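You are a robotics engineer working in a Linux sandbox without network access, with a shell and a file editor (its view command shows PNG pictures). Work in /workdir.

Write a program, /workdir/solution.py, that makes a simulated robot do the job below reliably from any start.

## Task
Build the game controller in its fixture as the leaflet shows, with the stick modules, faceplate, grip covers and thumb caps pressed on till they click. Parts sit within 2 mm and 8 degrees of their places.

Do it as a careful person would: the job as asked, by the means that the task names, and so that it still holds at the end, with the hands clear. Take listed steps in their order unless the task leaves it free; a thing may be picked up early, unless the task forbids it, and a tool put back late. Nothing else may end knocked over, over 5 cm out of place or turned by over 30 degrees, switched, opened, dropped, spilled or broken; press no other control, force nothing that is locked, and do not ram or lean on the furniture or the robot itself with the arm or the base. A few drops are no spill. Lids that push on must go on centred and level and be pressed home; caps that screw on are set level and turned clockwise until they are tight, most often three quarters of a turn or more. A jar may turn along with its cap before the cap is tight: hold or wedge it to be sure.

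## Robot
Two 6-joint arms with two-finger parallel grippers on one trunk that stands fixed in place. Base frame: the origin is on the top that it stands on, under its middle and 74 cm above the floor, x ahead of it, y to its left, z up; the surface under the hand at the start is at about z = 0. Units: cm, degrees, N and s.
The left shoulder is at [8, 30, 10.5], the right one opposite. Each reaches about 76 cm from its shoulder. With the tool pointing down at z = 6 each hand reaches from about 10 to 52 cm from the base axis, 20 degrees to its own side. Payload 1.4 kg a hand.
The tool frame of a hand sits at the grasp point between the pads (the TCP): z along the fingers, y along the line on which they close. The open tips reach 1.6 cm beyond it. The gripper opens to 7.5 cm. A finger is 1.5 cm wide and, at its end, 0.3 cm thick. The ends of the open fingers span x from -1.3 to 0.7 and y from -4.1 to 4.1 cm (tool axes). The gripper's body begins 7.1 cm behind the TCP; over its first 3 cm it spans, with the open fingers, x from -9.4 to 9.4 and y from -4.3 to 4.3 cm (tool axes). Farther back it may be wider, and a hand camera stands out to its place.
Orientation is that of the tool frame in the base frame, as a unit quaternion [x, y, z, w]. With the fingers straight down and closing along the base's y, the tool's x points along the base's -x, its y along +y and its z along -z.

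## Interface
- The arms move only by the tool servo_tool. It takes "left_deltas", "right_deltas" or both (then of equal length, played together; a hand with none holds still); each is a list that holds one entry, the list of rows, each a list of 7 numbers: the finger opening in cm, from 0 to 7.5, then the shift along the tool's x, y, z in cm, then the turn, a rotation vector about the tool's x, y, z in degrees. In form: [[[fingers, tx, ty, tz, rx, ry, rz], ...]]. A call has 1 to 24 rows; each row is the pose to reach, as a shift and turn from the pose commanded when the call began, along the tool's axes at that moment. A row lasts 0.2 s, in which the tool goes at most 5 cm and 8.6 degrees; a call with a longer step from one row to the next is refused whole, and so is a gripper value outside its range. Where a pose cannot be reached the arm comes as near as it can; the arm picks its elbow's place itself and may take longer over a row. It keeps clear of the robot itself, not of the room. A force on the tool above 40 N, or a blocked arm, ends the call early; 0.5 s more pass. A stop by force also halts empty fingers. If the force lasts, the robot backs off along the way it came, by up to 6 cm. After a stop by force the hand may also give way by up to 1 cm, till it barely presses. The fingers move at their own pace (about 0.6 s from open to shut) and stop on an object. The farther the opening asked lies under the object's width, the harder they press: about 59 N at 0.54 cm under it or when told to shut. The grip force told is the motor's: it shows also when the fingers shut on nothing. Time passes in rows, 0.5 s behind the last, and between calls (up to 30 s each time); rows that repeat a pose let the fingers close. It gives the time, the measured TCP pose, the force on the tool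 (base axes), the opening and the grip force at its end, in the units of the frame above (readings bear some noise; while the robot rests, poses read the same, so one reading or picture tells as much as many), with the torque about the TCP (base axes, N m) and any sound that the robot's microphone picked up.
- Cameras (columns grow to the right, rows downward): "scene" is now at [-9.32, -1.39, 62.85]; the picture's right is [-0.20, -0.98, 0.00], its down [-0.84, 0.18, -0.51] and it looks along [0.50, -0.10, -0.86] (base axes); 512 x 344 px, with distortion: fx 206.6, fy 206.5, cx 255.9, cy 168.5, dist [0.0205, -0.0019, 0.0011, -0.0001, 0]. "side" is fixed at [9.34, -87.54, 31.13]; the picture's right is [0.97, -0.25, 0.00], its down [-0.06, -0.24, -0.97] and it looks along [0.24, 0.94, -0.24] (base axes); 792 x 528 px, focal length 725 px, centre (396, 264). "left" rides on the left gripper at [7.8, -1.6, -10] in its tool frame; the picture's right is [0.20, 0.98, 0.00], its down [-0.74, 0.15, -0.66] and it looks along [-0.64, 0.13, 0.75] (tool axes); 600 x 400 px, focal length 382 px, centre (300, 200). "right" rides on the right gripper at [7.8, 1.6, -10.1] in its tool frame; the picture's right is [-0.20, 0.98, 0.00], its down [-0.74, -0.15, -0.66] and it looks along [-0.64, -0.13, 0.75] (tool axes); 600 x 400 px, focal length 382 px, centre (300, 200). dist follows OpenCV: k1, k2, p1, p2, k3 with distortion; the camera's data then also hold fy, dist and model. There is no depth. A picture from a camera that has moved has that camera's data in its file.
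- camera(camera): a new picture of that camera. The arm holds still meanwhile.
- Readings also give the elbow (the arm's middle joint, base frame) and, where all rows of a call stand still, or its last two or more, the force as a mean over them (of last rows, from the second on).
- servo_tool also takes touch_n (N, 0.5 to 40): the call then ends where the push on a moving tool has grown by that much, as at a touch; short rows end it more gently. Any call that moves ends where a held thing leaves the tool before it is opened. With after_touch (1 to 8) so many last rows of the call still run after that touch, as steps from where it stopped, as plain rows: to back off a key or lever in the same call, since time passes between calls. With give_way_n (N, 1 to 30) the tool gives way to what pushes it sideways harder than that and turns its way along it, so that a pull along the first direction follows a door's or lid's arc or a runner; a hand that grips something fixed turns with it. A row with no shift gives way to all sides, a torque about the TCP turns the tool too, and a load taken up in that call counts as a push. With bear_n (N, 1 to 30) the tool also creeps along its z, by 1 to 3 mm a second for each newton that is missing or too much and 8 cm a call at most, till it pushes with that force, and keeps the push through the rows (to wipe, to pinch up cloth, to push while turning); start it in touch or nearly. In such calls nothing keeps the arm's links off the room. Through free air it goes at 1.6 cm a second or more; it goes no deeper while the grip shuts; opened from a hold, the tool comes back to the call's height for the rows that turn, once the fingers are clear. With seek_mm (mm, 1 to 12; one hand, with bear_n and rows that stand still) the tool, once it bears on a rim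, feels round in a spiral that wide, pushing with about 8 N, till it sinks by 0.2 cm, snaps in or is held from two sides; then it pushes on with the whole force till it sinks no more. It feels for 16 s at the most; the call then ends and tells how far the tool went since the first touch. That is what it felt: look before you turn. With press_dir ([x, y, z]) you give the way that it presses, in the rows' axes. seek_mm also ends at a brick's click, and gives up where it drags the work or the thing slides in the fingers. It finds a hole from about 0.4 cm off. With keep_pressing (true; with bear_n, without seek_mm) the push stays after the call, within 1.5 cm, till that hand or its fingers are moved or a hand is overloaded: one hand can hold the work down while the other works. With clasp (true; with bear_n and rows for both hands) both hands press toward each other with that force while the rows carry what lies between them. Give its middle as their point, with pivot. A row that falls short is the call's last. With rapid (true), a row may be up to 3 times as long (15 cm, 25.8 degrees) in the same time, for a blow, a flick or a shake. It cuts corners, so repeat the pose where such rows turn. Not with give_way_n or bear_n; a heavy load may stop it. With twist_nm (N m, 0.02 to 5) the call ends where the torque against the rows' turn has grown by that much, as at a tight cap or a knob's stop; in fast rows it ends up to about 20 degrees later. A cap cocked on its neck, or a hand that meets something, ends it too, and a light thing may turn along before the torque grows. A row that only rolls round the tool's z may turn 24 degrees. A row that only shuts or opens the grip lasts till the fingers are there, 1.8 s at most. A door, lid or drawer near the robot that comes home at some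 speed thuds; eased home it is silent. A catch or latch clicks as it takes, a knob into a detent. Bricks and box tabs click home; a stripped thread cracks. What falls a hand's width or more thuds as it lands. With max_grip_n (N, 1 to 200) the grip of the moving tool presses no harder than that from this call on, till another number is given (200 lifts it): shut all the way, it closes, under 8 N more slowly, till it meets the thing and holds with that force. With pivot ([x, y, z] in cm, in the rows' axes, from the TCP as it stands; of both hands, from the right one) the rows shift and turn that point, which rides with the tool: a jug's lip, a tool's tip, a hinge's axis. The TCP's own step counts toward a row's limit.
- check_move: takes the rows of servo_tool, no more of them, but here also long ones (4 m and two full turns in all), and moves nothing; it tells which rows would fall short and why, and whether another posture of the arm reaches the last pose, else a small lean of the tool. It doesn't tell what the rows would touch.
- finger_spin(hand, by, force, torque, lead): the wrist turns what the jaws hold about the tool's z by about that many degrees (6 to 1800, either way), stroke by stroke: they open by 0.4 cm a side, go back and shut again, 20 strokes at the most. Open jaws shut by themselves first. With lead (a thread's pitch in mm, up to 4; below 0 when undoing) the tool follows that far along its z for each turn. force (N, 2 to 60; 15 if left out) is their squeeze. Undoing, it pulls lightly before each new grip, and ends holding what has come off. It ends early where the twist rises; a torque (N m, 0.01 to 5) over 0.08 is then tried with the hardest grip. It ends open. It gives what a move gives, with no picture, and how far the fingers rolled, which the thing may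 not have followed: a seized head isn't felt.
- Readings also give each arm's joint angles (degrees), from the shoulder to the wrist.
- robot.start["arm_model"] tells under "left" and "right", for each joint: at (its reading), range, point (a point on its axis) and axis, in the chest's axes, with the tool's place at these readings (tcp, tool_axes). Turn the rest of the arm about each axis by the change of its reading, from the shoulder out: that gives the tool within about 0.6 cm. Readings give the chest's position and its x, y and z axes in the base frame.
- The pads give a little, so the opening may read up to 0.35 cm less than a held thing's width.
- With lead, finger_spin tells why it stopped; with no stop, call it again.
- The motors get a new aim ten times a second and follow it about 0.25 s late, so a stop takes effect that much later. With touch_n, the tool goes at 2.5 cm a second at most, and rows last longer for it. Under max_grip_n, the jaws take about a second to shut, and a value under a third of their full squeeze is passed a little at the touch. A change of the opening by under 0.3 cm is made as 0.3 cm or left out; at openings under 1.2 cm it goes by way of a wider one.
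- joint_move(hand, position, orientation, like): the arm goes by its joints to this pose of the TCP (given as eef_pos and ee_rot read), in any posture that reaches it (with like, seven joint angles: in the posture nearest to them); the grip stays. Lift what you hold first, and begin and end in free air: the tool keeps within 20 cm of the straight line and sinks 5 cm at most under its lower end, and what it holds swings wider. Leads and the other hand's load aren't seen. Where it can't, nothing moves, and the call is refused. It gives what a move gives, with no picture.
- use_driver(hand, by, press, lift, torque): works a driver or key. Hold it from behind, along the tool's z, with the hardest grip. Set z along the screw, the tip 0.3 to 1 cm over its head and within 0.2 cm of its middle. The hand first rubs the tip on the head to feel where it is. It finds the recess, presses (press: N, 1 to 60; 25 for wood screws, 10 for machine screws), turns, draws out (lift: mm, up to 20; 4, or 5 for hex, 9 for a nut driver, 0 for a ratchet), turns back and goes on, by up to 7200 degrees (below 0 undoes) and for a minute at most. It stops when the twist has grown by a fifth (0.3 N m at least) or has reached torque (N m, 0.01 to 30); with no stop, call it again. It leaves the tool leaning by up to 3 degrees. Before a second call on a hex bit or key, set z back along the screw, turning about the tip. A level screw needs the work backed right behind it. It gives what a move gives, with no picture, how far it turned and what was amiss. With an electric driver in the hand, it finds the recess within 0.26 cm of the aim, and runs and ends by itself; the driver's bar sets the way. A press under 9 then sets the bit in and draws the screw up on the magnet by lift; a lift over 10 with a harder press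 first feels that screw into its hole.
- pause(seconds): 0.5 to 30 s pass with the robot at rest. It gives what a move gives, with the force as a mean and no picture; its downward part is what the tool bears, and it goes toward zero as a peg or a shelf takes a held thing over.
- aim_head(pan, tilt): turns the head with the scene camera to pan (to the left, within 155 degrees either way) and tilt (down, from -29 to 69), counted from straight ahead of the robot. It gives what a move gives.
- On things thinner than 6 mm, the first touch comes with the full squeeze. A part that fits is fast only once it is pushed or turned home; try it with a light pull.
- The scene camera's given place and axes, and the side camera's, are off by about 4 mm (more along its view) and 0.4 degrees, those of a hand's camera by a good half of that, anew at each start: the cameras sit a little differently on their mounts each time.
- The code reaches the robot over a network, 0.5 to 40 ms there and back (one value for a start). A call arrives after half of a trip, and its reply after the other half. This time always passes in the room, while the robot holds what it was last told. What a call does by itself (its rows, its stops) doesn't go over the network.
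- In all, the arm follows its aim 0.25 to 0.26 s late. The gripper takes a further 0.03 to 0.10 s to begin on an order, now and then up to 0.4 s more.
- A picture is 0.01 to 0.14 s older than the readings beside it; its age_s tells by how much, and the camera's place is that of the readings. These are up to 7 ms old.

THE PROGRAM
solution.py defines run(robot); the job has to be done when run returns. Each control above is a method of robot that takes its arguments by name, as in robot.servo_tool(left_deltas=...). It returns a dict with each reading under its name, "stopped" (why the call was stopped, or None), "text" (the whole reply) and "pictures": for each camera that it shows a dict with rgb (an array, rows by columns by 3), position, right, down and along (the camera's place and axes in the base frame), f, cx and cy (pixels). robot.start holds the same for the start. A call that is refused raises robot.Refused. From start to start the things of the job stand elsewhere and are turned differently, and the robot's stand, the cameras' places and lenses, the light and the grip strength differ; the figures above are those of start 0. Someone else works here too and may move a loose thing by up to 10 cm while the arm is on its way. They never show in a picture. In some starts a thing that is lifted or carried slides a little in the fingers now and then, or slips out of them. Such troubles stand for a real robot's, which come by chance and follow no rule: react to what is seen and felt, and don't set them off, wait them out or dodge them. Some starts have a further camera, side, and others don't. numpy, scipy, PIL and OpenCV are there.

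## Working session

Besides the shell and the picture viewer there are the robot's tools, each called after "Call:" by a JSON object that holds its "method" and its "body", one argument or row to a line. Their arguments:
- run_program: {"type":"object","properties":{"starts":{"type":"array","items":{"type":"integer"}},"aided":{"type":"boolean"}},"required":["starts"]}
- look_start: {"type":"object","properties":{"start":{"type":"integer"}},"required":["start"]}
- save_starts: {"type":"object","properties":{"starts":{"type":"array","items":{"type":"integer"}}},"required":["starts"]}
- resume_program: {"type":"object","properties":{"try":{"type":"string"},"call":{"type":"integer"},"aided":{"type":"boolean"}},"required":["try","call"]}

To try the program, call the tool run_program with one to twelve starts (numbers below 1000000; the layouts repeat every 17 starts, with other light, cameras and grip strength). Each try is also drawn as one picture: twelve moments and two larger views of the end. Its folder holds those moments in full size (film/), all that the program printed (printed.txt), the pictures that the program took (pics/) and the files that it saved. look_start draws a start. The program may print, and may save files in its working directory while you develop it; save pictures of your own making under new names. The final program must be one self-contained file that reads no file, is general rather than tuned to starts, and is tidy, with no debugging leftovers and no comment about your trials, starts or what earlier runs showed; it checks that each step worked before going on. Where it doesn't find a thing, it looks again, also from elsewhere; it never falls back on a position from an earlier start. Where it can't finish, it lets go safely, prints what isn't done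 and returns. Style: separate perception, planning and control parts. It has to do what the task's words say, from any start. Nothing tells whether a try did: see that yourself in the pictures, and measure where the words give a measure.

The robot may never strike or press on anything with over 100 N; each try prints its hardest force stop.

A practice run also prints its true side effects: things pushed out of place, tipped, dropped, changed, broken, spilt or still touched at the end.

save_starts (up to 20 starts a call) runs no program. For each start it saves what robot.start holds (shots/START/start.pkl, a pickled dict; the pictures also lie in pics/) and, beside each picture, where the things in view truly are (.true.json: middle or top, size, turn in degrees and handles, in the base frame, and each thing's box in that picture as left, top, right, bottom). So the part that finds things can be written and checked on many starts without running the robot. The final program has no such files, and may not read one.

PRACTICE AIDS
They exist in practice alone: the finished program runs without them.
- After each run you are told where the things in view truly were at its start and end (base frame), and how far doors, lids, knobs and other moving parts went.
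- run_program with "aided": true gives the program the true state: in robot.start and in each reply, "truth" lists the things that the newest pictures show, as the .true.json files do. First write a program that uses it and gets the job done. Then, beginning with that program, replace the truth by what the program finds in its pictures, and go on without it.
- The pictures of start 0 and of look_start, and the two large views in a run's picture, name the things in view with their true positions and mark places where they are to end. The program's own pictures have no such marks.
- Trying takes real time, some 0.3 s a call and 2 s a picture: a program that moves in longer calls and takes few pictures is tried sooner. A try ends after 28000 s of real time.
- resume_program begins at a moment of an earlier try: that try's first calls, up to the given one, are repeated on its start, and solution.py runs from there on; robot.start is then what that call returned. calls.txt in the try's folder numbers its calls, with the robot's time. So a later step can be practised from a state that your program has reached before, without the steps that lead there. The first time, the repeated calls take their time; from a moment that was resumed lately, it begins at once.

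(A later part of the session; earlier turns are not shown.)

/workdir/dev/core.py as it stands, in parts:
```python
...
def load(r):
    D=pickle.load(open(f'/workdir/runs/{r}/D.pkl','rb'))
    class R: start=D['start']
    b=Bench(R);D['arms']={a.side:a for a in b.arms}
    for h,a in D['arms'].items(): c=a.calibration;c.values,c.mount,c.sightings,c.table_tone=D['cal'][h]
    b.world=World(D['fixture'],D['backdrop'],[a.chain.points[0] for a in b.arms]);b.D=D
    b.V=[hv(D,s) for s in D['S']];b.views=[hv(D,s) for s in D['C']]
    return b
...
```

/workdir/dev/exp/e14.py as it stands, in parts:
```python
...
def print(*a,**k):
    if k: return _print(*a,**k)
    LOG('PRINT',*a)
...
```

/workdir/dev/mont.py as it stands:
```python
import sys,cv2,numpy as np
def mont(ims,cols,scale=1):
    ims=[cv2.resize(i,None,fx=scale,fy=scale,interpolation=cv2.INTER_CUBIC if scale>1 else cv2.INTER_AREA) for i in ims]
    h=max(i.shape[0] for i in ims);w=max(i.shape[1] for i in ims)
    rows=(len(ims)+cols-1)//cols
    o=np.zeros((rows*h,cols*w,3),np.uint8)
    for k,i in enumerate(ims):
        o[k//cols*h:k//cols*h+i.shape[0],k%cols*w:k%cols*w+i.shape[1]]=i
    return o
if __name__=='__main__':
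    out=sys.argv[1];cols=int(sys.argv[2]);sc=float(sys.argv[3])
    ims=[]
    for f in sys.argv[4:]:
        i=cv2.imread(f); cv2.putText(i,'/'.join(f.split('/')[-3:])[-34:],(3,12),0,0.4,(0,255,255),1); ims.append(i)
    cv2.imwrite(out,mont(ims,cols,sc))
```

```bash
cd /workdir; cat src/49_holding.py src/55_grasps.py
```

```text
# =====================================================================================
# Perception, part 6: a part in the hand, and its seat
# =====================================================================================


def neighbours(world, place, reach, without=None):
    """Meshes and poses of the known things that come near a place."""
    return [(mesh, at) for mesh, at in world.items(without) + [(TRAY, tray) for tray in world.trays]
            if np.linalg.norm(at[:2, 3] - place[:2]) < 0.7 * mesh.size + reach]


def follow_up(view, world, thing):
    """The pose of a thing that may have shifted a little over the table, and its edges' support."""
    others, fits = neighbours(world, thing.middle, thing.shape.size + 2, thing), []
    for across, stages in ((0.1, Fit.FINE), (0.4, Fit.ROUGH)):
        doubt = thing.doubt + level_doubt(thing.at, across, 0.02, 0.1, 10 * across)
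        fits += locate([view], thing.shape.mesh, thing.at, doubt, others, stages)[2]
    fit = fits[1] if fits[1].support > fits[0].support + 0.03 else fits[0]
    return view.camera @ fit.at, fit.support


def paint_shares(view, shape, mesh, poses, others):
    """For poses of a mesh in the camera's frame: the pixels that show it, and how like the shape's paints all pixels look."""
    x0, y0, x1, y1 = window = view.window(np.vstack([apply(at, mesh.points) for at in poses]), 2)
    if x1 <= x0 or y1 <= y0:
        raise Trouble("the %s is out of sight" % shape.name)
    drawings = (Drawing(view, [(mesh, at)] + in_camera(view, others), window, view.up) for at in poses)
    masks = [(drawing.owners[drawing.face] == 0) & ~view.hidden[y0:y1, x0:x1] for drawing in drawings]
    return masks, np.max([likeness(view.tones[y0:y1, x0:x1], paint) for paint in shape.paints], 0)


class Hold:
    """A thing between an arm's fingers, with its pose in the tool frame."""

    def __init__(self, arm, thing, grasp, view, world):
        """The view shows the fingers shut on the thing while that still stands where it stood."""
        self.arm, self.thing, self.shape, self.width = arm, thing, thing.shape, arm.width if grasp.loose else float(grasp.widths)
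        self.mesh = self.shape.mesh.moved(np.diag([self.shape.squeeze, 1, 1, 1]))
        turns = inv(view.tool) @ thing.at @ self.shape.turns
        was = turns[np.argmax(np.einsum("kij,ji->k", turns[:, :3, :3], grasp.tools[:3, :3]))]
        pad = pose(PAD_SPOT)
        free = twist_of(inv(pad) @ was @ grasp.tools @ pad) * (1, 0, 1, 0, 1, 0)
        self.pose = pad @ step_of(free) @ inv(pad) @ inv(grasp.tools)
        doubt = level_doubt(view.tool @ self.pose, 0.15, 0.02, 0.1, 0.1) + self.pad_doubt(spread(0, 0, 0, 0.7, 1.5, 1.0))
        fit = self.fit(view, neighbours(world, thing.middle, self.shape.size + 2, thing), doubt, Fit.ROUGH)
        self.pose = self.first_pose = view.mount @ fit.at
        self.support = fit.support

    def pad_doubt(self, covariance):
        return carried_doubt(inv(self.pose) @ pose(PAD_SPOT), covariance)

    def fit(self, view, others, doubt, stages):
        return Fit(view, self.mesh, inv(view.mount) @ self.pose, doubt, in_camera(view, others), stages)

    def track(self, view, others):
        """Looks whether the thing sits in the fingers as it did, and finds its new pose if it has slid."""
        if self.arm.width < self.width - 0.6:
            self.arm.lost = True
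            raise Trouble("the %s is no longer in the fingers" % self.shape.name)
        least = spread(0.01, 0.01, 0.01, 0.2, 0.2, 0.2)
        sinking = np.r_[0.4 * view.tool[2, :3] * (1, 0, 1), 0, 0, 0]
        still = self.fit(view, others, self.pad_doubt(least), Fit.FINE[1:])
        doubt, best = self.pad_doubt(least + spread(0.1, 0, 0.1, 0, 6, 0) + np.outer(sinking, sinking)), 0.12
        for slid in [self.fit(view, others, doubt, stages) for stages in (Fit.FINE, Fit.WIDE)]:
            (old, new), like = paint_shares(view, self.shape, self.mesh, (still.at, slid.at), others)
            paint = ((like - 0.5) * (new * 1.0 - old)).sum() / max((new != old).sum(), 20)
            slide = twist_of(inv(still.at) @ slid.at)
            gain = slid.support - still.support + 0.15 * paint - 0.005 * slide @ np.linalg.solve(doubt, slide)
            if gain > best and paint > -0.3:
                self.pose, best = view.mount @ slid.at, gain
                LOG('SLID', round(still.support, 2), round(slid.support, 2), round(paint, 2), slide)  #D
        LOG('track', round(still.support, 2))  #D
        moved = twist_of(pose(-PAD_SPOT) @ self.pose @ inv(self.first_pose) @ pose(PAD_SPOT))
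        if np.linalg.norm(moved[:3]) > 0.8 or abs(moved[4]) > 25:
            raise Trouble("the %s has slid too far in the fingers" % self.shape.name)

    def misjudged(self, height):
        """Notes that the thing is higher than was thought. It is taken to lie on the same line of sight, whose length a picture tells poorly."""
        sight = unit(self.arm.calibration.camera()[:3, 3] - apply(self.pose, self.shape.middle))
        shift = pose(sight * height / max(self.arm.tool()[2, :3] @ sight, 0.7))
        self.pose, self.first_pose = shift @ self.pose, shift @ self.first_pose

    def points(self):
        """Points of the thing, in the tool frame."""
        corners = self.shape.hull[::max(1, len(self.shape.hull) // 24)]
        return apply(self.pose, np.vstack([corners, corners / 2]))


def sight_fixture(view, world, others):
    """The fixture's pose by this picture, in the frame in which the arm reckoned its camera."""
    seen = inv(view.camera) @ world.fixture
    fit = Fit(view, world.assembly(), seen, carried_doubt(inv(seen), 4 * CAMERA_DOUBT), in_camera(view, others), Fit.ROUGH)
    if fit.support < 0.35:
        raise Trouble("the fixture is not seen where it was")
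    SHOW(view, fit)  #D
    return view.camera @ fit.at


def sight_in_seat(view, world, thing, step):
    """The thing as it lies in a step's seat by this picture, home or stuck on the way, with a score that tells if it is there at all."""
    shape, fixture = thing.shape, sight_fixture(view, world, [(thing.shape.mesh, thing.at)])
    others, seat = [(world.assembly(), fixture)], inv(view.camera) @ fixture @ step.nearest_seat(inv(world.fixture) @ thing.at)

    def sight(start, doubt, handicap):
        fit = Fit(view, shape.mesh, seat @ start, doubt, in_camera(view, others), Fit.ROUGH)
        (shown,), like = paint_shares(view, shape, shape.mesh, [fit.at], others)
        paint = like[shown].sum() / max(shown.sum(), 50)
        found = Thing(shape, world.fixture @ inv(fixture) @ view.camera @ fit.at, fit.covariance, fit.support * min(paint / 0.6, 1.0) - handicap)
        found.log = fit, paint  #D
        return found

    heights, lean = np.arange(0.45, step.entry - 0.15, 0.45), min(12, 30 / shape.size)
    loosely = spread(0.08, 0.08, 0.3, lean / 2, lean / 2, 3)
    sights = [sight(flat(), spread(0.04, 0.04, 0.3, 2, 2, 3), 0)] + [sight(flat(z=height), loosely, 0.08) for height in heights]
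    if max(found.score for found in sights) < 0.55:
        leans = [rot(rot((0, 0, side)) @ (lean, 0, 0)) for side in range(0, 360, 90)]
        sights += [sight(pose((0, 0, height + 0.1), turn), loosely, 0.1) for height in heights for turn in leans]
    best = max(sights, key=lambda found: found.score).log  #D
    SHOW(view, best[0]); LOG('CHECK', round(best[0].support, 2), round(best[1], 2), twist_of(inv(seat) @ best[0].at), np.array([found.score for found in sights]))  #D
    return max(sights, key=lambda found: found.score)
# =====================================================================================
# Planning, part 2: which arm takes a part, how, and where it puts it
# =====================================================================================

PAD_SPOT = np.array([0.02, 0.0, TIP - 0.25])
STEEPEST_LEAN = 53
LEANS = (*range(-180, 180, 10), -45, -35, 35, 45)
LOOSE_COST = 10.0


class Grasps:
    """Ways to pinch a shape: tool poses in the part's frame, each with a width and a cost.

    Loose ones leave it open how the part will sit in the fingers, and will only do for a detour.
    """

    def __init__(self, tools, widths, costs, loose=False):
        self.tools, self.widths, self.costs, self.loose = tools, widths, costs, loose

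    def __getitem__(self, chosen):
        return Grasps(self.tools[chosen], self.widths[chosen], self.costs[chosen], self.loose)


@lru_cache(None)
def grasps_of(shape):
    """All the pinches of a shape, at any lean about the closing line, that keep the fingers off the rest of it."""
    body = np.concatenate([shape.mesh.edges[:, 0] * share + shape.mesh.edges[:, 1] * (1 - share) for share in (0, 0.3, 0.5, 0.7)])
    options = []
    for x, y, direction, width, heights, handicap in shape.pinches:
        flips = (0, 180) if len(shape.turns) == 1 else (0,)
        for height, flip, lean, offset in product(heights, flips, LEANS, (0, -0.3, 0.3)):
            turn = rot((0, 0, direction - 90 + flip)) @ rot((0, -lean, 0)) @ DOWN
            tool = pose((x, y, height), turn) @ pose(-PAD_SPOT - (offset, 0, 0))
            along, across, deep = apply(inv(tool), body).T
            back, front, outer = (np.interp(deep, FINGER_SECTIONS[:, 0], FINGER_SECTIONS[:, k]) for k in (1, 2, 4))
            beside = np.abs(across) - width / 2
            struck = (beside > 0.15) & (beside < outer + 0.8) & (deep < TIP + 0.15) & (along > back - 0.15) & (along < front + 0.15)
            if not struck.any():
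                options.append((tool, width, handicap + 2 * (height - heights[0]) + 3 * abs(offset)))
    return Grasps(*map(np.array, zip(*options)))


def loose_grasps(thing):
    """Ways to clamp a thing across its middle as it lies, from whichever side."""
    options = []
    for turn, height in product(attitudes(range(0, 360, 15), (-45, *range(-35, 36, 10), 45)), (0, 0.3)):
        across = (apply(thing.at, thing.shape.hull) - thing.middle) @ turn[:, 1]
        spot = thing.middle + turn[:, 1] * (across.max() + across.min()) / 2 + (0, 0, height)
        options.append((inv(thing.at) @ pose(spot, turn) @ pose(-PAD_SPOT), np.ptp(across), LOOSE_COST + 2 * height))
    grasps = Grasps(*map(np.array, zip(*options)), loose=True)
    return grasps[grasps.widths < OPEN - 1.2]


def handling_costs(arm, space, tools, openings, rise, gap):
    """How awkward it is to come down from a rise to each tool pose; infinite where it can't be done."""
    shape, tools = tools.shape[:-2], tools.reshape(-1, 4, 4)
    openings = np.broadcast_to(openings, shape).ravel()
    costs, gaps = np.full((2, len(tools)), np.inf)
    left = np.flatnonzero((tools[:, 2, 2] < -np.cos(STEEPEST_LEAN * DEG)) & (np.abs(tools[:, 2, 1]) < 0.5))
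    for height in (rise, 0):
        q, reached = arm.calibration.joints(flat(z=height) @ tools[left], 5.0)
        left, q = left[reached], q[reached]
        gaps[left] = np.minimum(gaps[left], space.gaps(q, flat(z=height) @ tools[left], openings[left]))
        left, q = left[gaps[left] > -1.5], q[gaps[left] > -1.5]
    points = carried(tools[left], hand_points(0))
    points += tools[left, None, :3, 1] * openings[left, None, None] * np.repeat([0.5, -0.5], len(FINGER_POINTS))[:, None]
    room, wide_room = (space.over(layer, points) for layer in (space.close, space.near))
    pitch = np.arcsin(-tools[left, 2, 0]) / DEG
    slack, bend = np.minimum(q - arm.chain.low, arm.chain.high - q).min(1), q[:, 2] - arm.chain.low[2]
    body_room = space.over(space.near, carried(tools[left], BODY_POINTS))
    awkward = (((pitch + 8) / 20) ** 2 + (tools[left, 2, 1] / 0.15) ** 2 + np.maximum(15 - slack, 0) / 5
               + np.maximum(0.3 - room, 0) * 4 + 0.5 * (wide_room < 0) + np.maximum(3 - body_room, 0) / 2
               + np.maximum(4.5 - gaps[left], 0) + np.maximum(20 - bend, 0) / 4)
    costs[left] = np.where(room > gap, awkward, np.inf)
    return costs.reshape(shape)


def pick_costs(arm, space, places, grasps):
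    """Costs, by place and grasp, of taking a part there, and the openings with which to come down."""
    tools = places[:, None] @ grasps.tools
    costs, openings = np.full((2,) + tools.shape[:2], np.inf)
    for play, handicap in ((1.2, 0), (0.85, 3), (0.5, 10)):
        blocked = np.isinf(costs)
        openings = np.where(blocked, grasps.widths + play, openings)
        costs[blocked] = handling_costs(arm, space, tools[blocked], openings[blocked], 3.0, 0.12) + handicap
    return costs, openings


def seat_costs(arm, space, seats, step, grasps):
    """Costs, by seat and grasp, of bringing a part into it, or at least into what guides it."""
    def down_to(height):
        return handling_costs(arm, space, (flat(z=height) @ seats)[:, None] @ grasps.tools, grasps.widths + 0.5, step.entry + 2.0, 0.08)

    if step.clicks or step.entry - 0.3 < step.release:
        return down_to(step.release)
    return np.minimum(down_to(step.release), down_to(step.entry - 0.3) + 2.0)


def free_spots(heights, shape, arms, count):
    """Flat, empty places on the table or a tray, as handy to both arms as there are."""
    coarse = heights.reshape(CELLS[0] // 5, 5, CELLS[1] // 5, 5).max((1, 3))
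    room = disc(int((shape.size / 2 + 2.0) / COARSE))
    free = (cv2.dilate(coarse, room) - cv2.erode(coarse, room) < 0.05) & (coarse < TRAY_FLOOR + 0.05) & (GROUND[..., 0] > 15)
    reach = np.max([np.abs(np.linalg.norm(GROUND[..., :2] - arm.chain.points[0, :2], axis=-1) - 30) for arm in arms], 0)
    found = peaks(np.where(free, -reach, -np.inf), count, 8)
    return [GROUND[row, column] + (0, 0, coarse[row, column]) for column, row in found if free[row, column]]


class Move:
    """An arm's grasp of a thing in its place, and the thing's next pose: in its seat, or else on a detour."""

    def __init__(self, cost, arm, place, grasp, opening, goal, detour):
        self.cost, self.arm, self.place, self.grasp, self.opening = cost, arm, place, grasp, opening
        self.goal, self.detour, self.tool = goal, detour, place @ grasp.tools


class Planner:
    """Finds the best next move of a thing toward a step's seat."""

    DETOUR = 4.0

    def __init__(self, world, spaces, thing, step, handicaps, loosely):
        self.world, self.spaces, self.thing, self.shape, self.handicaps = world, spaces, thing, thing.shape, handicaps
        self.firm, self.seats = grasps_of(self.shape), world.fixture @ step.seat @ self.shape.turns
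        self.grasps, self.places = (loose_grasps(thing), thing.at[None]) if loosely else (self.firm, levelled(thing) @ self.shape.turns)
        self.picks = {arm: pick_costs(arm, space, self.places, self.grasps) for arm, space in spaces.items()}
        self.seatings = {arm: seat_costs(arm, space, self.seats, step, self.firm) * 1.5 + self.firm.costs for arm, space in spaces.items()}

    def move_with(self, arm, onward, goals, detour):
        """The best move of an arm, given the costs after the pick by goal and grasp."""
        costs, openings = self.picks[arm]
        total = costs + onward.min(0) + self.handicaps(arm, self.grasps)
        turn, grasp = np.unravel_index(total.argmin(), total.shape)
        goal = goals[onward[:, grasp].argmin()]
        return Move(total.min(), arm, self.places[turn], self.grasps[grasp], openings[turn, grasp], goal, detour)

    def handiest_arm(self):
        """The arm that will most likely take the thing."""
        def awkwardness(arm):
            direct = self.move_with(arm, self.seatings[arm], self.seats, False).cost
            reach = np.linalg.norm(self.thing.middle - arm.chain.points[0])
            return min(direct, self.picks[arm][0].min() + 2 * self.DETOUR, 100 + abs(reach - 35))

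        return min(self.spaces, key=awkwardness)

    def rule_out(self, move):
        """Drops the picks that turn an arm's hand about as this move does."""
        tools = self.places[:, None] @ self.grasps.tools
        self.picks[move.arm][0][np.einsum("...ij,ij->...", tools[..., :3, :3], move.tool[:3, :3]) > 2.985] = np.inf

    def best(self):
        moves = [self.move_with(arm, onward, self.seats, False) for arm, onward in self.seatings.items() if not self.grasps.loose]
        if all(move.cost > 2 * self.DETOUR + 2 for move in moves) and len(self.grasps.costs):
            moves += self.detours()
        return min((move for move in moves if np.isfinite(move.cost)), key=lambda move: move.cost, default=None)

    def raising_costs(self, places):
        """How awkward it would be to stand the thing up from each of these lying poses."""
        grasps = self.firm[self.firm.tools[:, 2, 2] < -0.1]
        costs = [pick_costs(arm, space, places, grasps)[0] + 30 * (1 + grasps.tools[:, 2, 2]) for arm, space in self.spaces.items()]
        return np.min(costs, (0, 2), initial=50.0) + self.DETOUR

    def detours(self):
        """Moves that put the thing down in a better place, upright if that can be done, else more upright."""
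        spots = free_spots(self.world.heights(self.thing), self.shape, self.spaces, 5)
        places = np.array([flat(*spot, yaw) @ self.shape.rests[0] for spot in spots for yaw in range(0, 360, 30)]).reshape(-1, 4, 4)
        after = np.full(len(places), np.inf)
        for arm, seating in self.seatings.items():
            fit = np.isfinite(seating).any(0)
            costs = pick_costs(arm, self.spaces[arm], places, self.firm[fit])[0] + seating[:, fit].min(0)
            after = np.minimum(after, costs.min(1, initial=np.inf))
        if self.shape.round:
            after = np.repeat(after.reshape(-1, 12).min(1), 12)
        if np.isinf(after).all():
            return []
        axes = np.array([(1, 0, 0), (-1, 0, 0), (0, 1, 0), (0, -1, 0)])
        for lean in range(0, max(int(tilt_of(self.thing.at)) - 35, 1), 10):
            leaning, onward, moves = [], [], []
            for axis in axes[:4 if lean else 1]:
                leaning.append(places @ self.shape.leaning(lean * axis))
                falls = lean > self.shape.tipping_angle(axis) - 6
                onward.append(lean / 3 + (self.raising_costs(places @ self.shape.leaning(90 * axis)) if falls else after))
            leaning, onward = np.concatenate(leaning), np.concatenate(onward)
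            for arm, space in self.spaces.items():
                able = np.isfinite(self.picks[arm][0]).any(0)
                costs = np.full((len(leaning), len(able)), np.inf)
                costs[:, able] = handling_costs(arm, space, leaning[:, None] @ self.grasps.tools[able], self.grasps.widths[able] + 1.2, 3.0, 0.12)
                moves.append(self.move_with(arm, 0.5 * costs + onward[:, None] + self.grasps.costs + self.DETOUR, leaning, True))
            if any(np.isfinite(move.cost) for move in moves):
                return moves
        return []


def plan_push(spaces, point):
    """The arm and tool pose with which shut fingers best push a point down, and where they touch in the tool frame."""
    turns = attitudes(range(0, 360, 15), range(-30, 41, 10))
    touches = np.array([(np.clip(-3 * turn[2, 0], -0.5, 0.5), 0, TIP) for turn in turns])
    tools = np.array([pose(point - turn @ touch, turn) for turn, touch in zip(turns, touches)])
    costs = {arm: handling_costs(arm, space, flat(z=0.4) @ tools, 0.0, 2.5, 0.1) + 8 * tools[:, 2, 0] ** 2 for arm, space in spaces.items()}
    arm = min(costs, key=lambda arm: costs[arm].min())
    best = costs[arm].argmin()
    return (arm, tools[best], touches[best]) if np.isfinite(costs[arm][best]) else None


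def levelled(thing):
    """A thing's pose; a round one is spun about its own axis till its y is level."""
    if not thing.shape.round or tilt_of(thing.at) < 3:
        return thing.at
    return thing.at @ flat(yaw=np.arctan2(thing.at[2, 1], thing.at[2, 0]) / DEG)
```

```bash
cd /workdir; awk '$1>=770 && $1<=812' runs/048_start1030/log.txt | cut -c1-200 | head -60; head -5 runs/048_start1030/calls.txt; cat dev/vw.py; ls runs/048_start1030 | head -50
```

```text
770 track 0.59
770 trim [-0.6 -0.1 -0.1 -0.1 -0.   0.2]
777 SLID 0.46 0.6 0.22 [-0.01 -0.16 -0.09 -7.6  -0.04  0.  ]
777 track 0.46
777 LOWERED [-0.04 -0.21  0.14 -8.61  0.38  0.09] 0.45 0.44
779 SLID 0.35 0.52 0.22 [ 0.   -0.25  0.45  0.04  0.02 -0.01]
779 SLID 0.35 0.55 0.21 [ 0.   -0.24  0.39 -0.69  0.03 -0.03]
779 track 0.35
781 SLID 0.27 0.6 0.18 [ 0.   -0.2   0.46  1.44  0.    0.  ]
781 SLID 0.27 0.61 0.18 [ 0.   -0.21  0.46  1.15  0.    0.01]
781 track 0.27
781 TROUBLE the right grip cover has slid too far in the fingers
781 MISHAP 
781 PRINT Starting again on the right grip cover: the right grip cover has slid too far in the fingers
782 TROUBLE there is no room to put the right grip cover down
783 TROUBLE there is no room to put the right grip cover down
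784 TROUBLE there is no room to put the right grip cover down
802 LOOKED 4 0
802 LOOKED 4 0
802 SEARCHED 13 [] [(array([ 28.22, -12.16,   2.06]), 0.28), (array([ 41.2 , -21.81,   1.33]), 0.26), (array([ 41.32, -22.7 ,   1.29]), 0.19)]
806   >> heard: snap
810 inspect 0.27 [ 1.39 -0.52  2.38] 89.1
1 0.8 s joint_move
2 1.5 s joint_move
3 4.0 s servo_tool
4 6.6 s servo_tool
5 8.0 s aim_head
# usage: vw.py RUN x,y,z(fixture frame) radius_px call call ...
from core import *
b=load(sys.argv[1]);D=b.D;p=np.array(eval(sys.argv[2]));r=float(sys.argv[3]);ims=[]
calls=[int(c) for c in sys.argv[4:] if '-' not in c]+[k for c in sys.argv[4:] if '-' in c for k in range(int(c.split('-')[0]),int(c.split('-')[1])+1)]
for s in D['shots']:
    if s['call'] in calls:
        v=hv(D,s);c=v.project(apply(inv(v.camera)@(D['fixture'] if not os.environ.get('W') else np.eye(4)),p))
        im=overlay(v,[],[],box=(c[0]-r,c[1]-r,c[0]+r,c[1]+r),size=380)[:379,:379].copy();cv2.putText(im,str(s['call']),(4,16),0,.55,(0,255,255),1);ims.append(im)
n=min(4,len(ims));ims+=[0*ims[0]]*(-len(ims)%n)
cv2.imwrite('v/s.png',np.vstack([np.hstack(ims[k:k+n]) for k in range(0,len(ims),n)]))
D.pkl
calls.txt
film
film.png
fit_0221.jpg
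fit_0223.jpg
fit_0227.jpg
fit_0229.jpg
fit_0234.jpg
fit_0238.jpg
fit_0260.jpg
fit_0262.jpg
fit_0265.jpg
fit_0270.jpg
fit_0274.jpg
fit_0324.jpg
fit_0326.jpg
fit_0331.jpg
fit_0336.jpg
fit_0341.jpg
fit_0346.jpg
fit_0351.jpg
fit_0354.jpg
fit_0357.jpg
fit_0361.jpg
fit_0416.jpg
fit_0418.jpg
fit_0423.jpg
fit_0428.jpg
fit_0435.jpg
fit_0437.jpg
fit_0439.jpg
fit_0443.jpg
fit_0448.jpg
fit_0452.jpg
fit_0480.jpg
fit_0482.jpg
fit_0487.jpg
fit_0492.jpg
fit_0494.jpg
fit_0497.jpg
fit_0501.jpg
fit_0527.jpg
fit_0529.jpg
fit_0534.jpg
fit_0539.jpg
fit_0544.jpg
fit_0547.jpg
fit_0551.jpg
fit_0580.jpg
```

```bash
cd /workdir; awk '$2>=768 && $2<=812' runs/048_start1030/calls.txt | tr '\n' ';'; cat src/70_bench.py; cat src/50_space.py
```

```text
603 771.2 s servo_tool;604 772.4 s servo_tool;605 772.5 s check_move;606 776.5 s servo_tool;607 776.5 s camera;608 776.6 s check_move;609 780.1 s servo_tool;610 780.1 s camera;611 783.4 s servo_tool;612 783.5 s check_move;613 786.7 s servo_tool;614 786.7 s camera;615 788.8 s servo_tool;616 788.8 s camera;617 789.8 s servo_tool;618 790.7 s servo_tool;619 791.6 s servo_tool;620 792.6 s servo_tool;621 794.3 s servo_tool;622 794.3 s camera;623 796.1 s servo_tool;624 796.2 s check_move;625 801.3 s servo_tool;626 801.3 s camera;627 803.5 s servo_tool;628 803.5 s camera;629 804.7 s servo_tool;630 805.6 s servo_tool;631 806.6 s servo_tool;632 807.5 s servo_tool;633 807.5 s camera;634 808.7 s servo_tool;635 809.4 s servo_tool;636 810.4 s servo_tool;637 811.1 s servo_tool;638 812.0 s servo_tool;# =====================================================================================
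# Control, part 2: getting about the table and looking at it
# =====================================================================================


class Bench:
    """The two arms and the world. One arm works at a time while the other is parked."""

    def __init__(self, robot):
        self.robot, self.chance = robot, np.random.default_rng(1)
        self.arms = [Arm(robot, side) for side in ("left", "right")]
        self.world, self.working, self.views = None, None, []

    def other(self, arm):
        return self.arms[arm is self.arms[0]]

    def space(self, arm, without=None):
        return Space(arm, self.other(arm), self.world.heights(without))

    def take_turn(self, arm):
        if self.working not in (None, arm):
            self.park()

    def travel(self, arm, q, opening, hold=None, speed=4.0):
        """Goes to these readings. The fingers get narrower before that, but wider only after it."""
        if opening < arm.opening:
            arm.set_fingers(opening)
        for way in islice(self.space(arm, hold and hold.thing).routes(q, hold.points() if hold else ()), 5):
            missed = arm.would_miss(way)
            if min(missed, default=24) >= 22 and 24 not in missed:
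                self.working = arm
                arm.follow(way, speed)
                if opening > arm.opening:
                    arm.set_fingers(opening)
                return
            LOG('would miss', missed)  #D
            if 24 in missed:
                break
        raise Trouble("the %s arm has no free way" % arm.side)

    def go(self, arm, q, opening=OPEN):
        self.take_turn(arm)
        self.travel(arm, q, opening)

    def park(self):
        arm = self.working
        for _ in range(3):
            try:
                self.travel(arm, arm.park, OPEN, speed=5.0)
                self.working = None
                return
            except Trouble:
                arm.recover(True)
        raise Trouble("the %s arm can't be parked" % arm.side)

    def get_bearings(self):
        """Finds the fixture and the large things with the head camera, looking past the arms, and parks these."""
        heads = [HeadView(self.robot.start["pictures"]["scene"])]
        for arm in self.arms:
            arm.rest()
        for outward, pans in ((-25, (35, -35)), (0, (-35, 35, 0))):
            for arm in self.arms:
                arm.follow([arm.drawn_in(outward)])
            for pan in pans:
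                self.robot.aim_head(pan=pan, tilt=52)
                heads.append(HeadView(self.robot.camera(camera="scene")["pictures"]["scene"]))
        score, fixture = max((spot_fixture(head) for head in (heads[0], *heads[-3:])), key=lambda found: found[0])
        if score < 0.4:
            raise Trouble("the fixture was not found")
        tone = measure_table_tone(heads, fixture)
        for head in heads:
            head.table_tone = tone
        self.heads = heads  #D
        bases = [arm.chain.points[0] for arm in self.arms]
        self.world = World(fixture, backdrop_heights(heads, fixture, bases), bases)
        for arm in self.arms:
            space = self.space(arm)
            for outward in range(5, 45, 5):
                if not space.is_free(arm.drawn_in(outward + 5)):
                    break
                arm.park = arm.drawn_in(outward)
            arm.follow([arm.park])

    def calibrate(self, arm, count=10):
        """Learns an arm's errors from views of the bare fixture in postures that differ widely."""
        calibration, fixture, views = arm.calibration, self.world.fixture, []
        space, turns = self.space(arm), attitudes(range(0, 360, 15), range(-30, 46, 15), (-20, 0, 20))
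        tried = []
        while len(views) < count and len(tried) < 3 * count:
            rough = len(views) < 2
            q, tools = viewpoints(arm, space, apply(fixture, (0.5, 0, 2)), (26, 32) if rough else (17, 21, 26), turns)
            steepness = -(tools @ calibration.camera())[:, 2, 2]
            if views:
                merit = 30 * steepness + np.min([np.linalg.norm((q - old) * (1, 1, 1, 1, 1, 0.35), axis=1) for old in tried], 0)
            else:
                merit = 100 * steepness - 0.3 * np.abs(q[:, 4:] - (90, 0)).sum(1) + self.chance.normal(0, 5 * len(tried), len(q))
            merit -= 1000 * np.maximum(0.45 - steepness, 0) + 1000 * (tools[:, 2, 3] < (9 if rough else 5))
            if not len(q):
                break
            tried.append(q[merit.argmax()])
            try:
                self.go(arm, tried[-1], (OPEN, 4.5, 1.5)[len(views) % 3])
            except Trouble:
                continue
            view = arm.look()
            fit = search_fixture(view, fixture)
            if fit.support > 0.45:
                views.append(view)
                calibration.learn(view.q, view.strain, fixture @ inv(fit.at), carried_doubt(fit.at, fit.covariance))
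                calibration.solve()
        if len(views) < 3:
            raise Trouble("the %s hand's camera did not find the fixture" % arm.side)
        calibration.mount = measure_mount(views)
        calibration.solve()
        for view in views:
            view.place()
        calibration.table_tone = measure_table_tone(views, fixture)
        self.views += views

    def look_over(self, points, limit):
        """Takes pictures that together show these points of the table, and then some more of those that they show poorly."""
        spaces, views = {arm: self.space(arm) for arm in self.arms}, []
        for count in (limit, limit // 3):
            plan = plan_survey(spaces, self.views[0], points, count, self.chance) if len(points) else []
            while plan:
                arm, q = plan.pop(np.argmin([np.abs(q - arm.q).max() + 1000 * (arm is not self.working) for arm, q in plan]))
                with suppress(Trouble):
                    self.go(arm, q)
                    views.append(arm.look())
            points = points[shown_well(self.views[0], np.reshape([view.camera for view in views], (-1, 4, 4)), points).sum(0) < 0.8]
            LOG('LOOKED', len(views), len(points))  #D
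        return views
# =====================================================================================
# Planning, part 1: the room that the arms have
# =====================================================================================

DOWN = np.diag([-1.0, 1.0, -1.0])
PART_HEIGHT, OPEN = 2.0, 7.5


def finger_points():
    points = []
    for z in (TIP, 1.2, 0.8, 0.3, -0.3, -1.2, -2.2, -3.3, -5.2, -7.6):
        back, front, inner, outer = (np.interp(z, FINGER_SECTIONS[:, 0], column) for column in FINGER_SECTIONS.T[1:])
        count = 2 + int((front - back) / (0.35 if z > -1 else 1.2))
        points += [(x, y, z) for x in np.linspace(back, front, count) for y in (inner, outer)]
    return np.array(points)


FINGER_POINTS = finger_points()
BODY_POINTS = np.array([(x, y, z) for z in (-7.1, -10.0, -13.0) for x in np.linspace(-9.4, 4.6, 6) for y in (-4.3, 0, 4.3)]
                       + [(x, y, z) for x, z in ((7.8, -8.5), (9.4, -10.0), (7.8, -11.6)) for y in (-3.0, 0, 3.0)])
HAND_BALLS = np.array([(x, y, -6.6, 1.1) for x in (-7, 0) for y in (-3.05, 3.05)] + [(0, 0, 0, 2.9), (-4.5, 0, -17, 3.6)])


def hand_points(opening):
    one = FINGER_POINTS + (0, opening / 2, 0)
    return np.vstack([one, one * (1, -1, 1)])


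class Space:
    """One arm's room: the table's height map, grown by margins for fingers, hand and links, and the robot's body."""

    def __init__(self, arm, other, heights):
        coarse = heights.reshape(CELLS[0] // 5, 5, CELLS[1] // 5, 5).max((1, 3))
        self.close = cv2.dilate(heights, disc(2)), CELL
        self.near = cv2.dilate(coarse, disc(2)), COARSE
        self.far = cv2.dilate(coarse, disc(9)), COARSE
        tool, joints, _ = other.chain.forward(other.park)
        spine = np.vstack([joints[0] * (1, 1, 0), joints[1:4], tool[:3, 3]])
        self.arm, self.capsules = arm, [(np.zeros(3), np.array([0, 0, TALL]), 2.0), *zip(spine, spine[1:], (5, 5, 5, 11))]

    @staticmethod
    def over(layer, points):
        """How far the lowest of each set of points is above a layer."""
        heights, size = layer
        return (points[..., 2] - heights[cells_of(points, size)]).min(-1)

    def gaps(self, q, tools, openings):
        """Roughly how far the arm keeps from the robot's body; far below zero if its bulk meets the things."""
        read, joints, axes = self.arm.chain.forward(q)
        motor = joints[..., 4:5, :] + 2.0 * self.arm.chain.motor_side * axes[..., 4:5, :]
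        links = np.concatenate([joints[..., 2:, :], (joints[..., 1:3, :] + joints[..., 2:4, :]) / 2, motor], -2)
        balls = np.vstack([HAND_BALLS, np.r_[self.arm.calibration.mount[:3, 3] - (0.3, 0, 1), 2.1]])
        apart = np.multiply.outer(openings, np.r_[np.sign(HAND_BALLS[:, 1]), 0] / 2)
        hand = carried(read, balls[:, :3]) + apart[..., None] * read[..., None, :3, 1]
        base, shoulder, elbow = (joints[..., k:k + 1, :] for k in range(3))
        gaps = [distances(hand, a, b) - radius - balls[:, 3] for a, b, radius in
                [(base * (1, 1, 0), shoulder, 4.6), (shoulder, elbow, 4.7)] + self.capsules]
        gaps += [distances(links, a, b) - radius - 4.0 for a, b, radius in self.capsules]
        true_links = links + (tools - read)[..., None, :3, 3]
        clear = (self.over(self.near, carried(tools, BODY_POINTS)) > 1.0) & (self.over(self.far, true_links) > 5.0)
        return np.where(clear, np.concatenate(gaps, -1).min(-1), -TALL)

    def is_free(self, q, opening=OPEN, load=(), margin=1.2):
        """Whether the arm, with the points of a load in its hand, has room to travel at these readings."""
        tools = self.arm.calibration.tool(q)
        points = carried(tools, np.vstack([hand_points(opening)[::3], *load]))
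        room = np.minimum(self.over(self.near, points), points[..., 2].min(-1) - PART_HEIGHT)
        return (room > margin) & (self.gaps(q, tools, opening) > 2.5 * margin - 2)

    def routes(self, goal, load):
        """Ways to a goal through free air, as joint waypoints, the plainest first."""
        arm = self.arm

        def raised(q, height):
            lifted, reached = arm.calibration.joints(flat(z=height) @ arm.calibration.tool(q))
            return [lifted] if reached else []

        def drawn_in(q):
            return [np.r_[q[0], arm.park[1:5], q[5]]]

        def ways():
            yield []
            for height in (2, 4, 8):
                yield from (raised(arm.q, height) + raised(goal, height), raised(arm.q, height), raised(goal, height))
            for out, back in product(([], raised(arm.q, 3)), ([], raised(goal, 3))):
                for between in (drawn_in(arm.q), drawn_in(goal), drawn_in(arm.q) + drawn_in(goal)):
                    yield out + between + back
            chance = np.random.default_rng(0)
            for k in range(400):
                near = [q + chance.uniform(0, 0.8) * (drawn_in(q)[0] - q) + chance.normal(0, 10, 6) for q in (arm.q, goal)]
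                yield raised(arm.q, 2)[:k % 2] + list(np.clip(near, arm.chain.low + 5, arm.chain.high - 5)) + raised(goal, 2)[:k // 2 % 2]

        for way in ways():
            stops = np.array([arm.q, *way, goal])
            path = np.vstack([np.linspace(a, b, 2 + int(np.abs(b - a).max() / 1.5)) for a, b in zip(stops, stops[1:])])
            places = arm.calibration.tool(path)[:, :3, 3]
            from_ends = np.minimum(*(np.linalg.norm(places - places[k], axis=1) for k in (0, -1)))
            free = self.is_free(path, arm.width, load, np.minimum(from_ends / 4, 1.5))
            leaving = np.logical_and.accumulate(~free & (places[:, 2] - places[0, 2] >= 0.7 * from_ends))
            if (free | leaving | (from_ends < 1.0)).all():
                yield list(stops[1:])


def attitudes(yaws, pitches, rolls=(0,)):
    """Tool orientations: turned from pointing down, and leaning away from the camera by the pitch."""
    return np.array([rot((0, 0, yaw)) @ rot((0, -pitch, 0)) @ rot((roll, 0, 0)) @ DOWN
                     for yaw in yaws for pitch in pitches for roll in rolls])


def viewpoints(arm, space, point, distances, turns, row=0.18):
    """Readings and tool poses at which the hand's camera has a point in front of the fingers."""
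    sight = apply(arm.calibration.camera(), np.outer(distances, unit(np.array([0.0, -row, 1.0]))))
    tools = np.tile(np.eye(4), (len(turns), len(sight), 1, 1))
    tools[..., :3, :3] = turns[:, None]
    tools[..., :3, 3] = point - sight @ np.swapaxes(turns, 1, 2)
    q, reached = arm.calibration.joints(tools.reshape(-1, 4, 4))
    q, tools = q[reached], tools.reshape(-1, 4, 4)[reached]
    free = space.is_free(q)
    return q[free], tools[free]


def shown_well(view, cameras, points):
    """How well, from 0 to 1, cameras like this view's show points on the table."""
    offsets = points - cameras[:, None, :3, 3]
    local = offsets @ cameras[:, :3, :3]
    x, y = np.moveaxis(np.clip(view.project(local), 0, (view.width - 1, view.height - 1)).astype(int), -1, 0)
    masked = grown(view.hidden | np.pad(np.zeros((view.height - 2, view.width - 2), bool), 1, constant_values=True), 12)
    return ~masked[y, x] * looks_from(-offsets)


def plan_survey(spaces, view, points, limit, chance):
    """Arms and readings for views that together show these points, each from two sides."""
    turns = attitudes(range(0, 360, 30), (-50, -35, -20, -5, 10), (-25, 0, 25))
    options, quality = [], []
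    for (arm, space), point in product(spaces.items(), chance.permutation(points)[:70]):
        q, tools = viewpoints(arm, space, point, (22, 28, 34), turns[chance.random(len(turns)) < 0.4], row=0.3)
        cameras = tools @ arm.calibration.camera()
        chosen = chance.permutation(np.flatnonzero((cameras[:, 2, 2] < -0.5) & (tools[:, 2, 3] > 6)))[:10]
        options += [(arm, each) for each in q[chosen]]
        quality.append(shown_well(view, cameras[chosen], points))
    quality, need, plan = np.concatenate(quality), np.full(len(points), 2.0), []
    while options and len(plan) < limit:
        gains = (need ** 2 - np.maximum(need - quality, 0) ** 2).sum(1)
        best = gains.argmax()
        if gains[best] < 0.025 * len(points):
            break
        plan.append(options[best])
        need, quality[best] = np.maximum(need - quality[best], 0), 0
    return plan
```

```bash
cd /workdir/dev; cat > _a.py <<'E'
from core import *
b=load('048_start1030');D=b.D
print([(s['call'],round(s.get('t',0))) for s in D['shots'] if 600<s['call']<760], D['shots'][0].keys())
E
python3 _a.py; grep -n "def LOG" -A8 ../src/*.py | head -30; grep -n "class Counted" -A40 ../src/*.py | head -60
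```

```text
[(607, 0), (610, 0), (614, 0), (616, 0), (622, 0), (626, 0), (628, 0), (633, 0), (640, 0), (651, 0), (654, 0), (658, 0), (661, 0), (664, 0), (669, 0), (680, 0), (683, 0), (687, 0), (690, 0), (693, 0), (698, 0), (700, 0), (705, 0), (710, 0), (715, 0), (722, 0), (733, 0), (736, 0), (747, 0), (749, 0), (759, 0)] dict_keys(['pic', 'q', 'strain', 'width', 'side', 'call'])
```

```bash
cd /workdir/dev; ls exp; grep -n "def LOG" -A8 exp/x.py; awk '$1>=632 && $1<=700' ../runs/048_start1030/calls.txt | tr '\n' ';'
```

```text
drop.py
e1.py
e10.py
e11.py
e12.py
e13.py
e14.py
e15.py
e16.py
e2.py
e3.py
e4.py
e5.py
e6.py
e7.py
e8.py
e9.py
x.py
5:def LOG(*a): print(NCALL[0],*a,file=_log,flush=True)
6-def packed(v): return dict(pic=dict(rgb=v.rgb,f=v.f,cx=v.centre[0]+.5,cy=v.centre[1]+.5),q=v.q,strain=v.strain,width=v.opening,side=v.side,call=v.call)
7-def SHOW(view,fit):
8-    im=view.rgb[...,::-1].copy();im=(255*np.clip(im/220,0,1)**.75).astype(np.uint8);im=cv2.resize(im,None,fx=2,fy=2,interpolation=cv2.INTER_CUBIC);e=fit.edges
9-    if len(e.edge)>=8:
10-        for q,w in zip(view.project(apply(fit.at,e.points))*2+.5,e.residuals(fit.at,1.5)[1]/np.maximum(e.weight,1e-6)): cv2.circle(im,tuple(int(v) for v in q*8),8,(0,255,0) if w>.35 else (0,0,255),-1,cv2.LINE_AA,3)
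11-    cv2.imwrite(f'fit_{NCALL[0]:04d}.jpg',im[::-1,::-1])
12-_look=Arm.look
13-def _l(arm):
632 807.5 s servo_tool;633 807.5 s camera;634 808.7 s servo_tool;635 809.4 s servo_tool;636 810.4 s servo_tool;637 811.1 s servo_tool;638 812.0 s servo_tool;639 812.8 s servo_tool;640 812.8 s camera;641 814.5 s servo_tool;642 815.8 s servo_tool;643 817.0 s servo_tool;644 817.9 s servo_tool;645 820.2 s servo_tool;646 820.8 s check_move;647 824.4 s servo_tool;648 825.5 s servo_tool;649 825.6 s check_move;650 829.7 s servo_tool;651 829.7 s camera;652 829.8 s check_move;653 833.6 s servo_tool;654 833.6 s camera;655 836.5 s servo_tool;656 836.6 s check_move;657 841.9 s servo_tool;658 841.9 s camera;659 843.0 s servo_tool;660 844.9 s servo_tool;661 844.9 s camera;662 845.9 s servo_tool;663 847.2 s servo_tool;664 847.2 s camera;665 849.0 s servo_tool;666 849.1 s check_move;667 854.4 s servo_tool;668 856.4 s servo_tool;669 856.4 s camera;670 858.4 s servo_tool;671 859.3 s servo_tool;672 860.1 s servo_tool;673 861.0 s servo_tool;674 861.7 s servo_tool;675 862.7 s servo_tool;676 864.8 s servo_tool;677 865.2 s check_move;678 866.9 s servo_tool;679 867.9 s servo_tool;680 867.9 s camera;681 868.0 s check_move;682 871.3 s servo_tool;683 871.3 s camera;684 873.6 s servo_tool;685 873.7 s check_move;686 877.6 s servo_tool;687 877.6 s camera;688 878.7 s servo_tool;689 880.8 s servo_tool;690 880.8 s camera;691 881.8 s servo_tool;692 883.5 s servo_tool;693 883.6 s camera;694 885.3 s servo_tool;695 885.4 s check_move;696 890.7 s servo_tool;697 891.9 s servo_tool;698 891.9 s camera;699 894.1 s servo_tool;700 894.1 s camera;
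```

```bash
cd /workdir/dev; awk '$1>=768 && $1<=812' ../runs/048_start1030/calls.txt | tr '\n' ';'; python3 vw.py 048_start1030 "(6,-5,2)" 150 768-812
```

```text
768 958.4 s camera;769 959.5 s servo_tool;770 959.5 s camera;771 960.6 s servo_tool;772 961.4 s servo_tool;773 962.3 s servo_tool;774 963.0 s servo_tool;775 964.0 s servo_tool;776 964.7 s servo_tool;777 964.7 s camera;778 966.8 s servo_tool;779 966.8 s camera;780 969.6 s servo_tool;781 969.6 s camera;782 971.5 s servo_tool;783 973.4 s servo_tool;784 975.2 s servo_tool;785 976.3 s servo_tool;786 978.4 s servo_tool;787 979.5 s check_move;788 982.5 s servo_tool;789 983.4 s servo_tool;790 983.4 s camera;791 983.6 s check_move;792 988.9 s servo_tool;793 991.2 s servo_tool;794 991.3 s camera;795 991.4 s check_move;796 993.7 s servo_tool;797 993.7 s camera;798 993.8 s check_move;799 997.6 s servo_tool;800 997.6 s check_move;801 1003.0 s servo_tool;802 1003.0 s camera;803 1008.3 s check_move;804 1012.6 s servo_tool;805 1012.7 s check_move;806 1016.7 s servo_tool;807 1016.7 s camera;808 1016.8 s check_move;809 1019.5 s servo_tool;810 1019.5 s camera;811 1027.6 s check_move;812 1030.1 s servo_tool;
```

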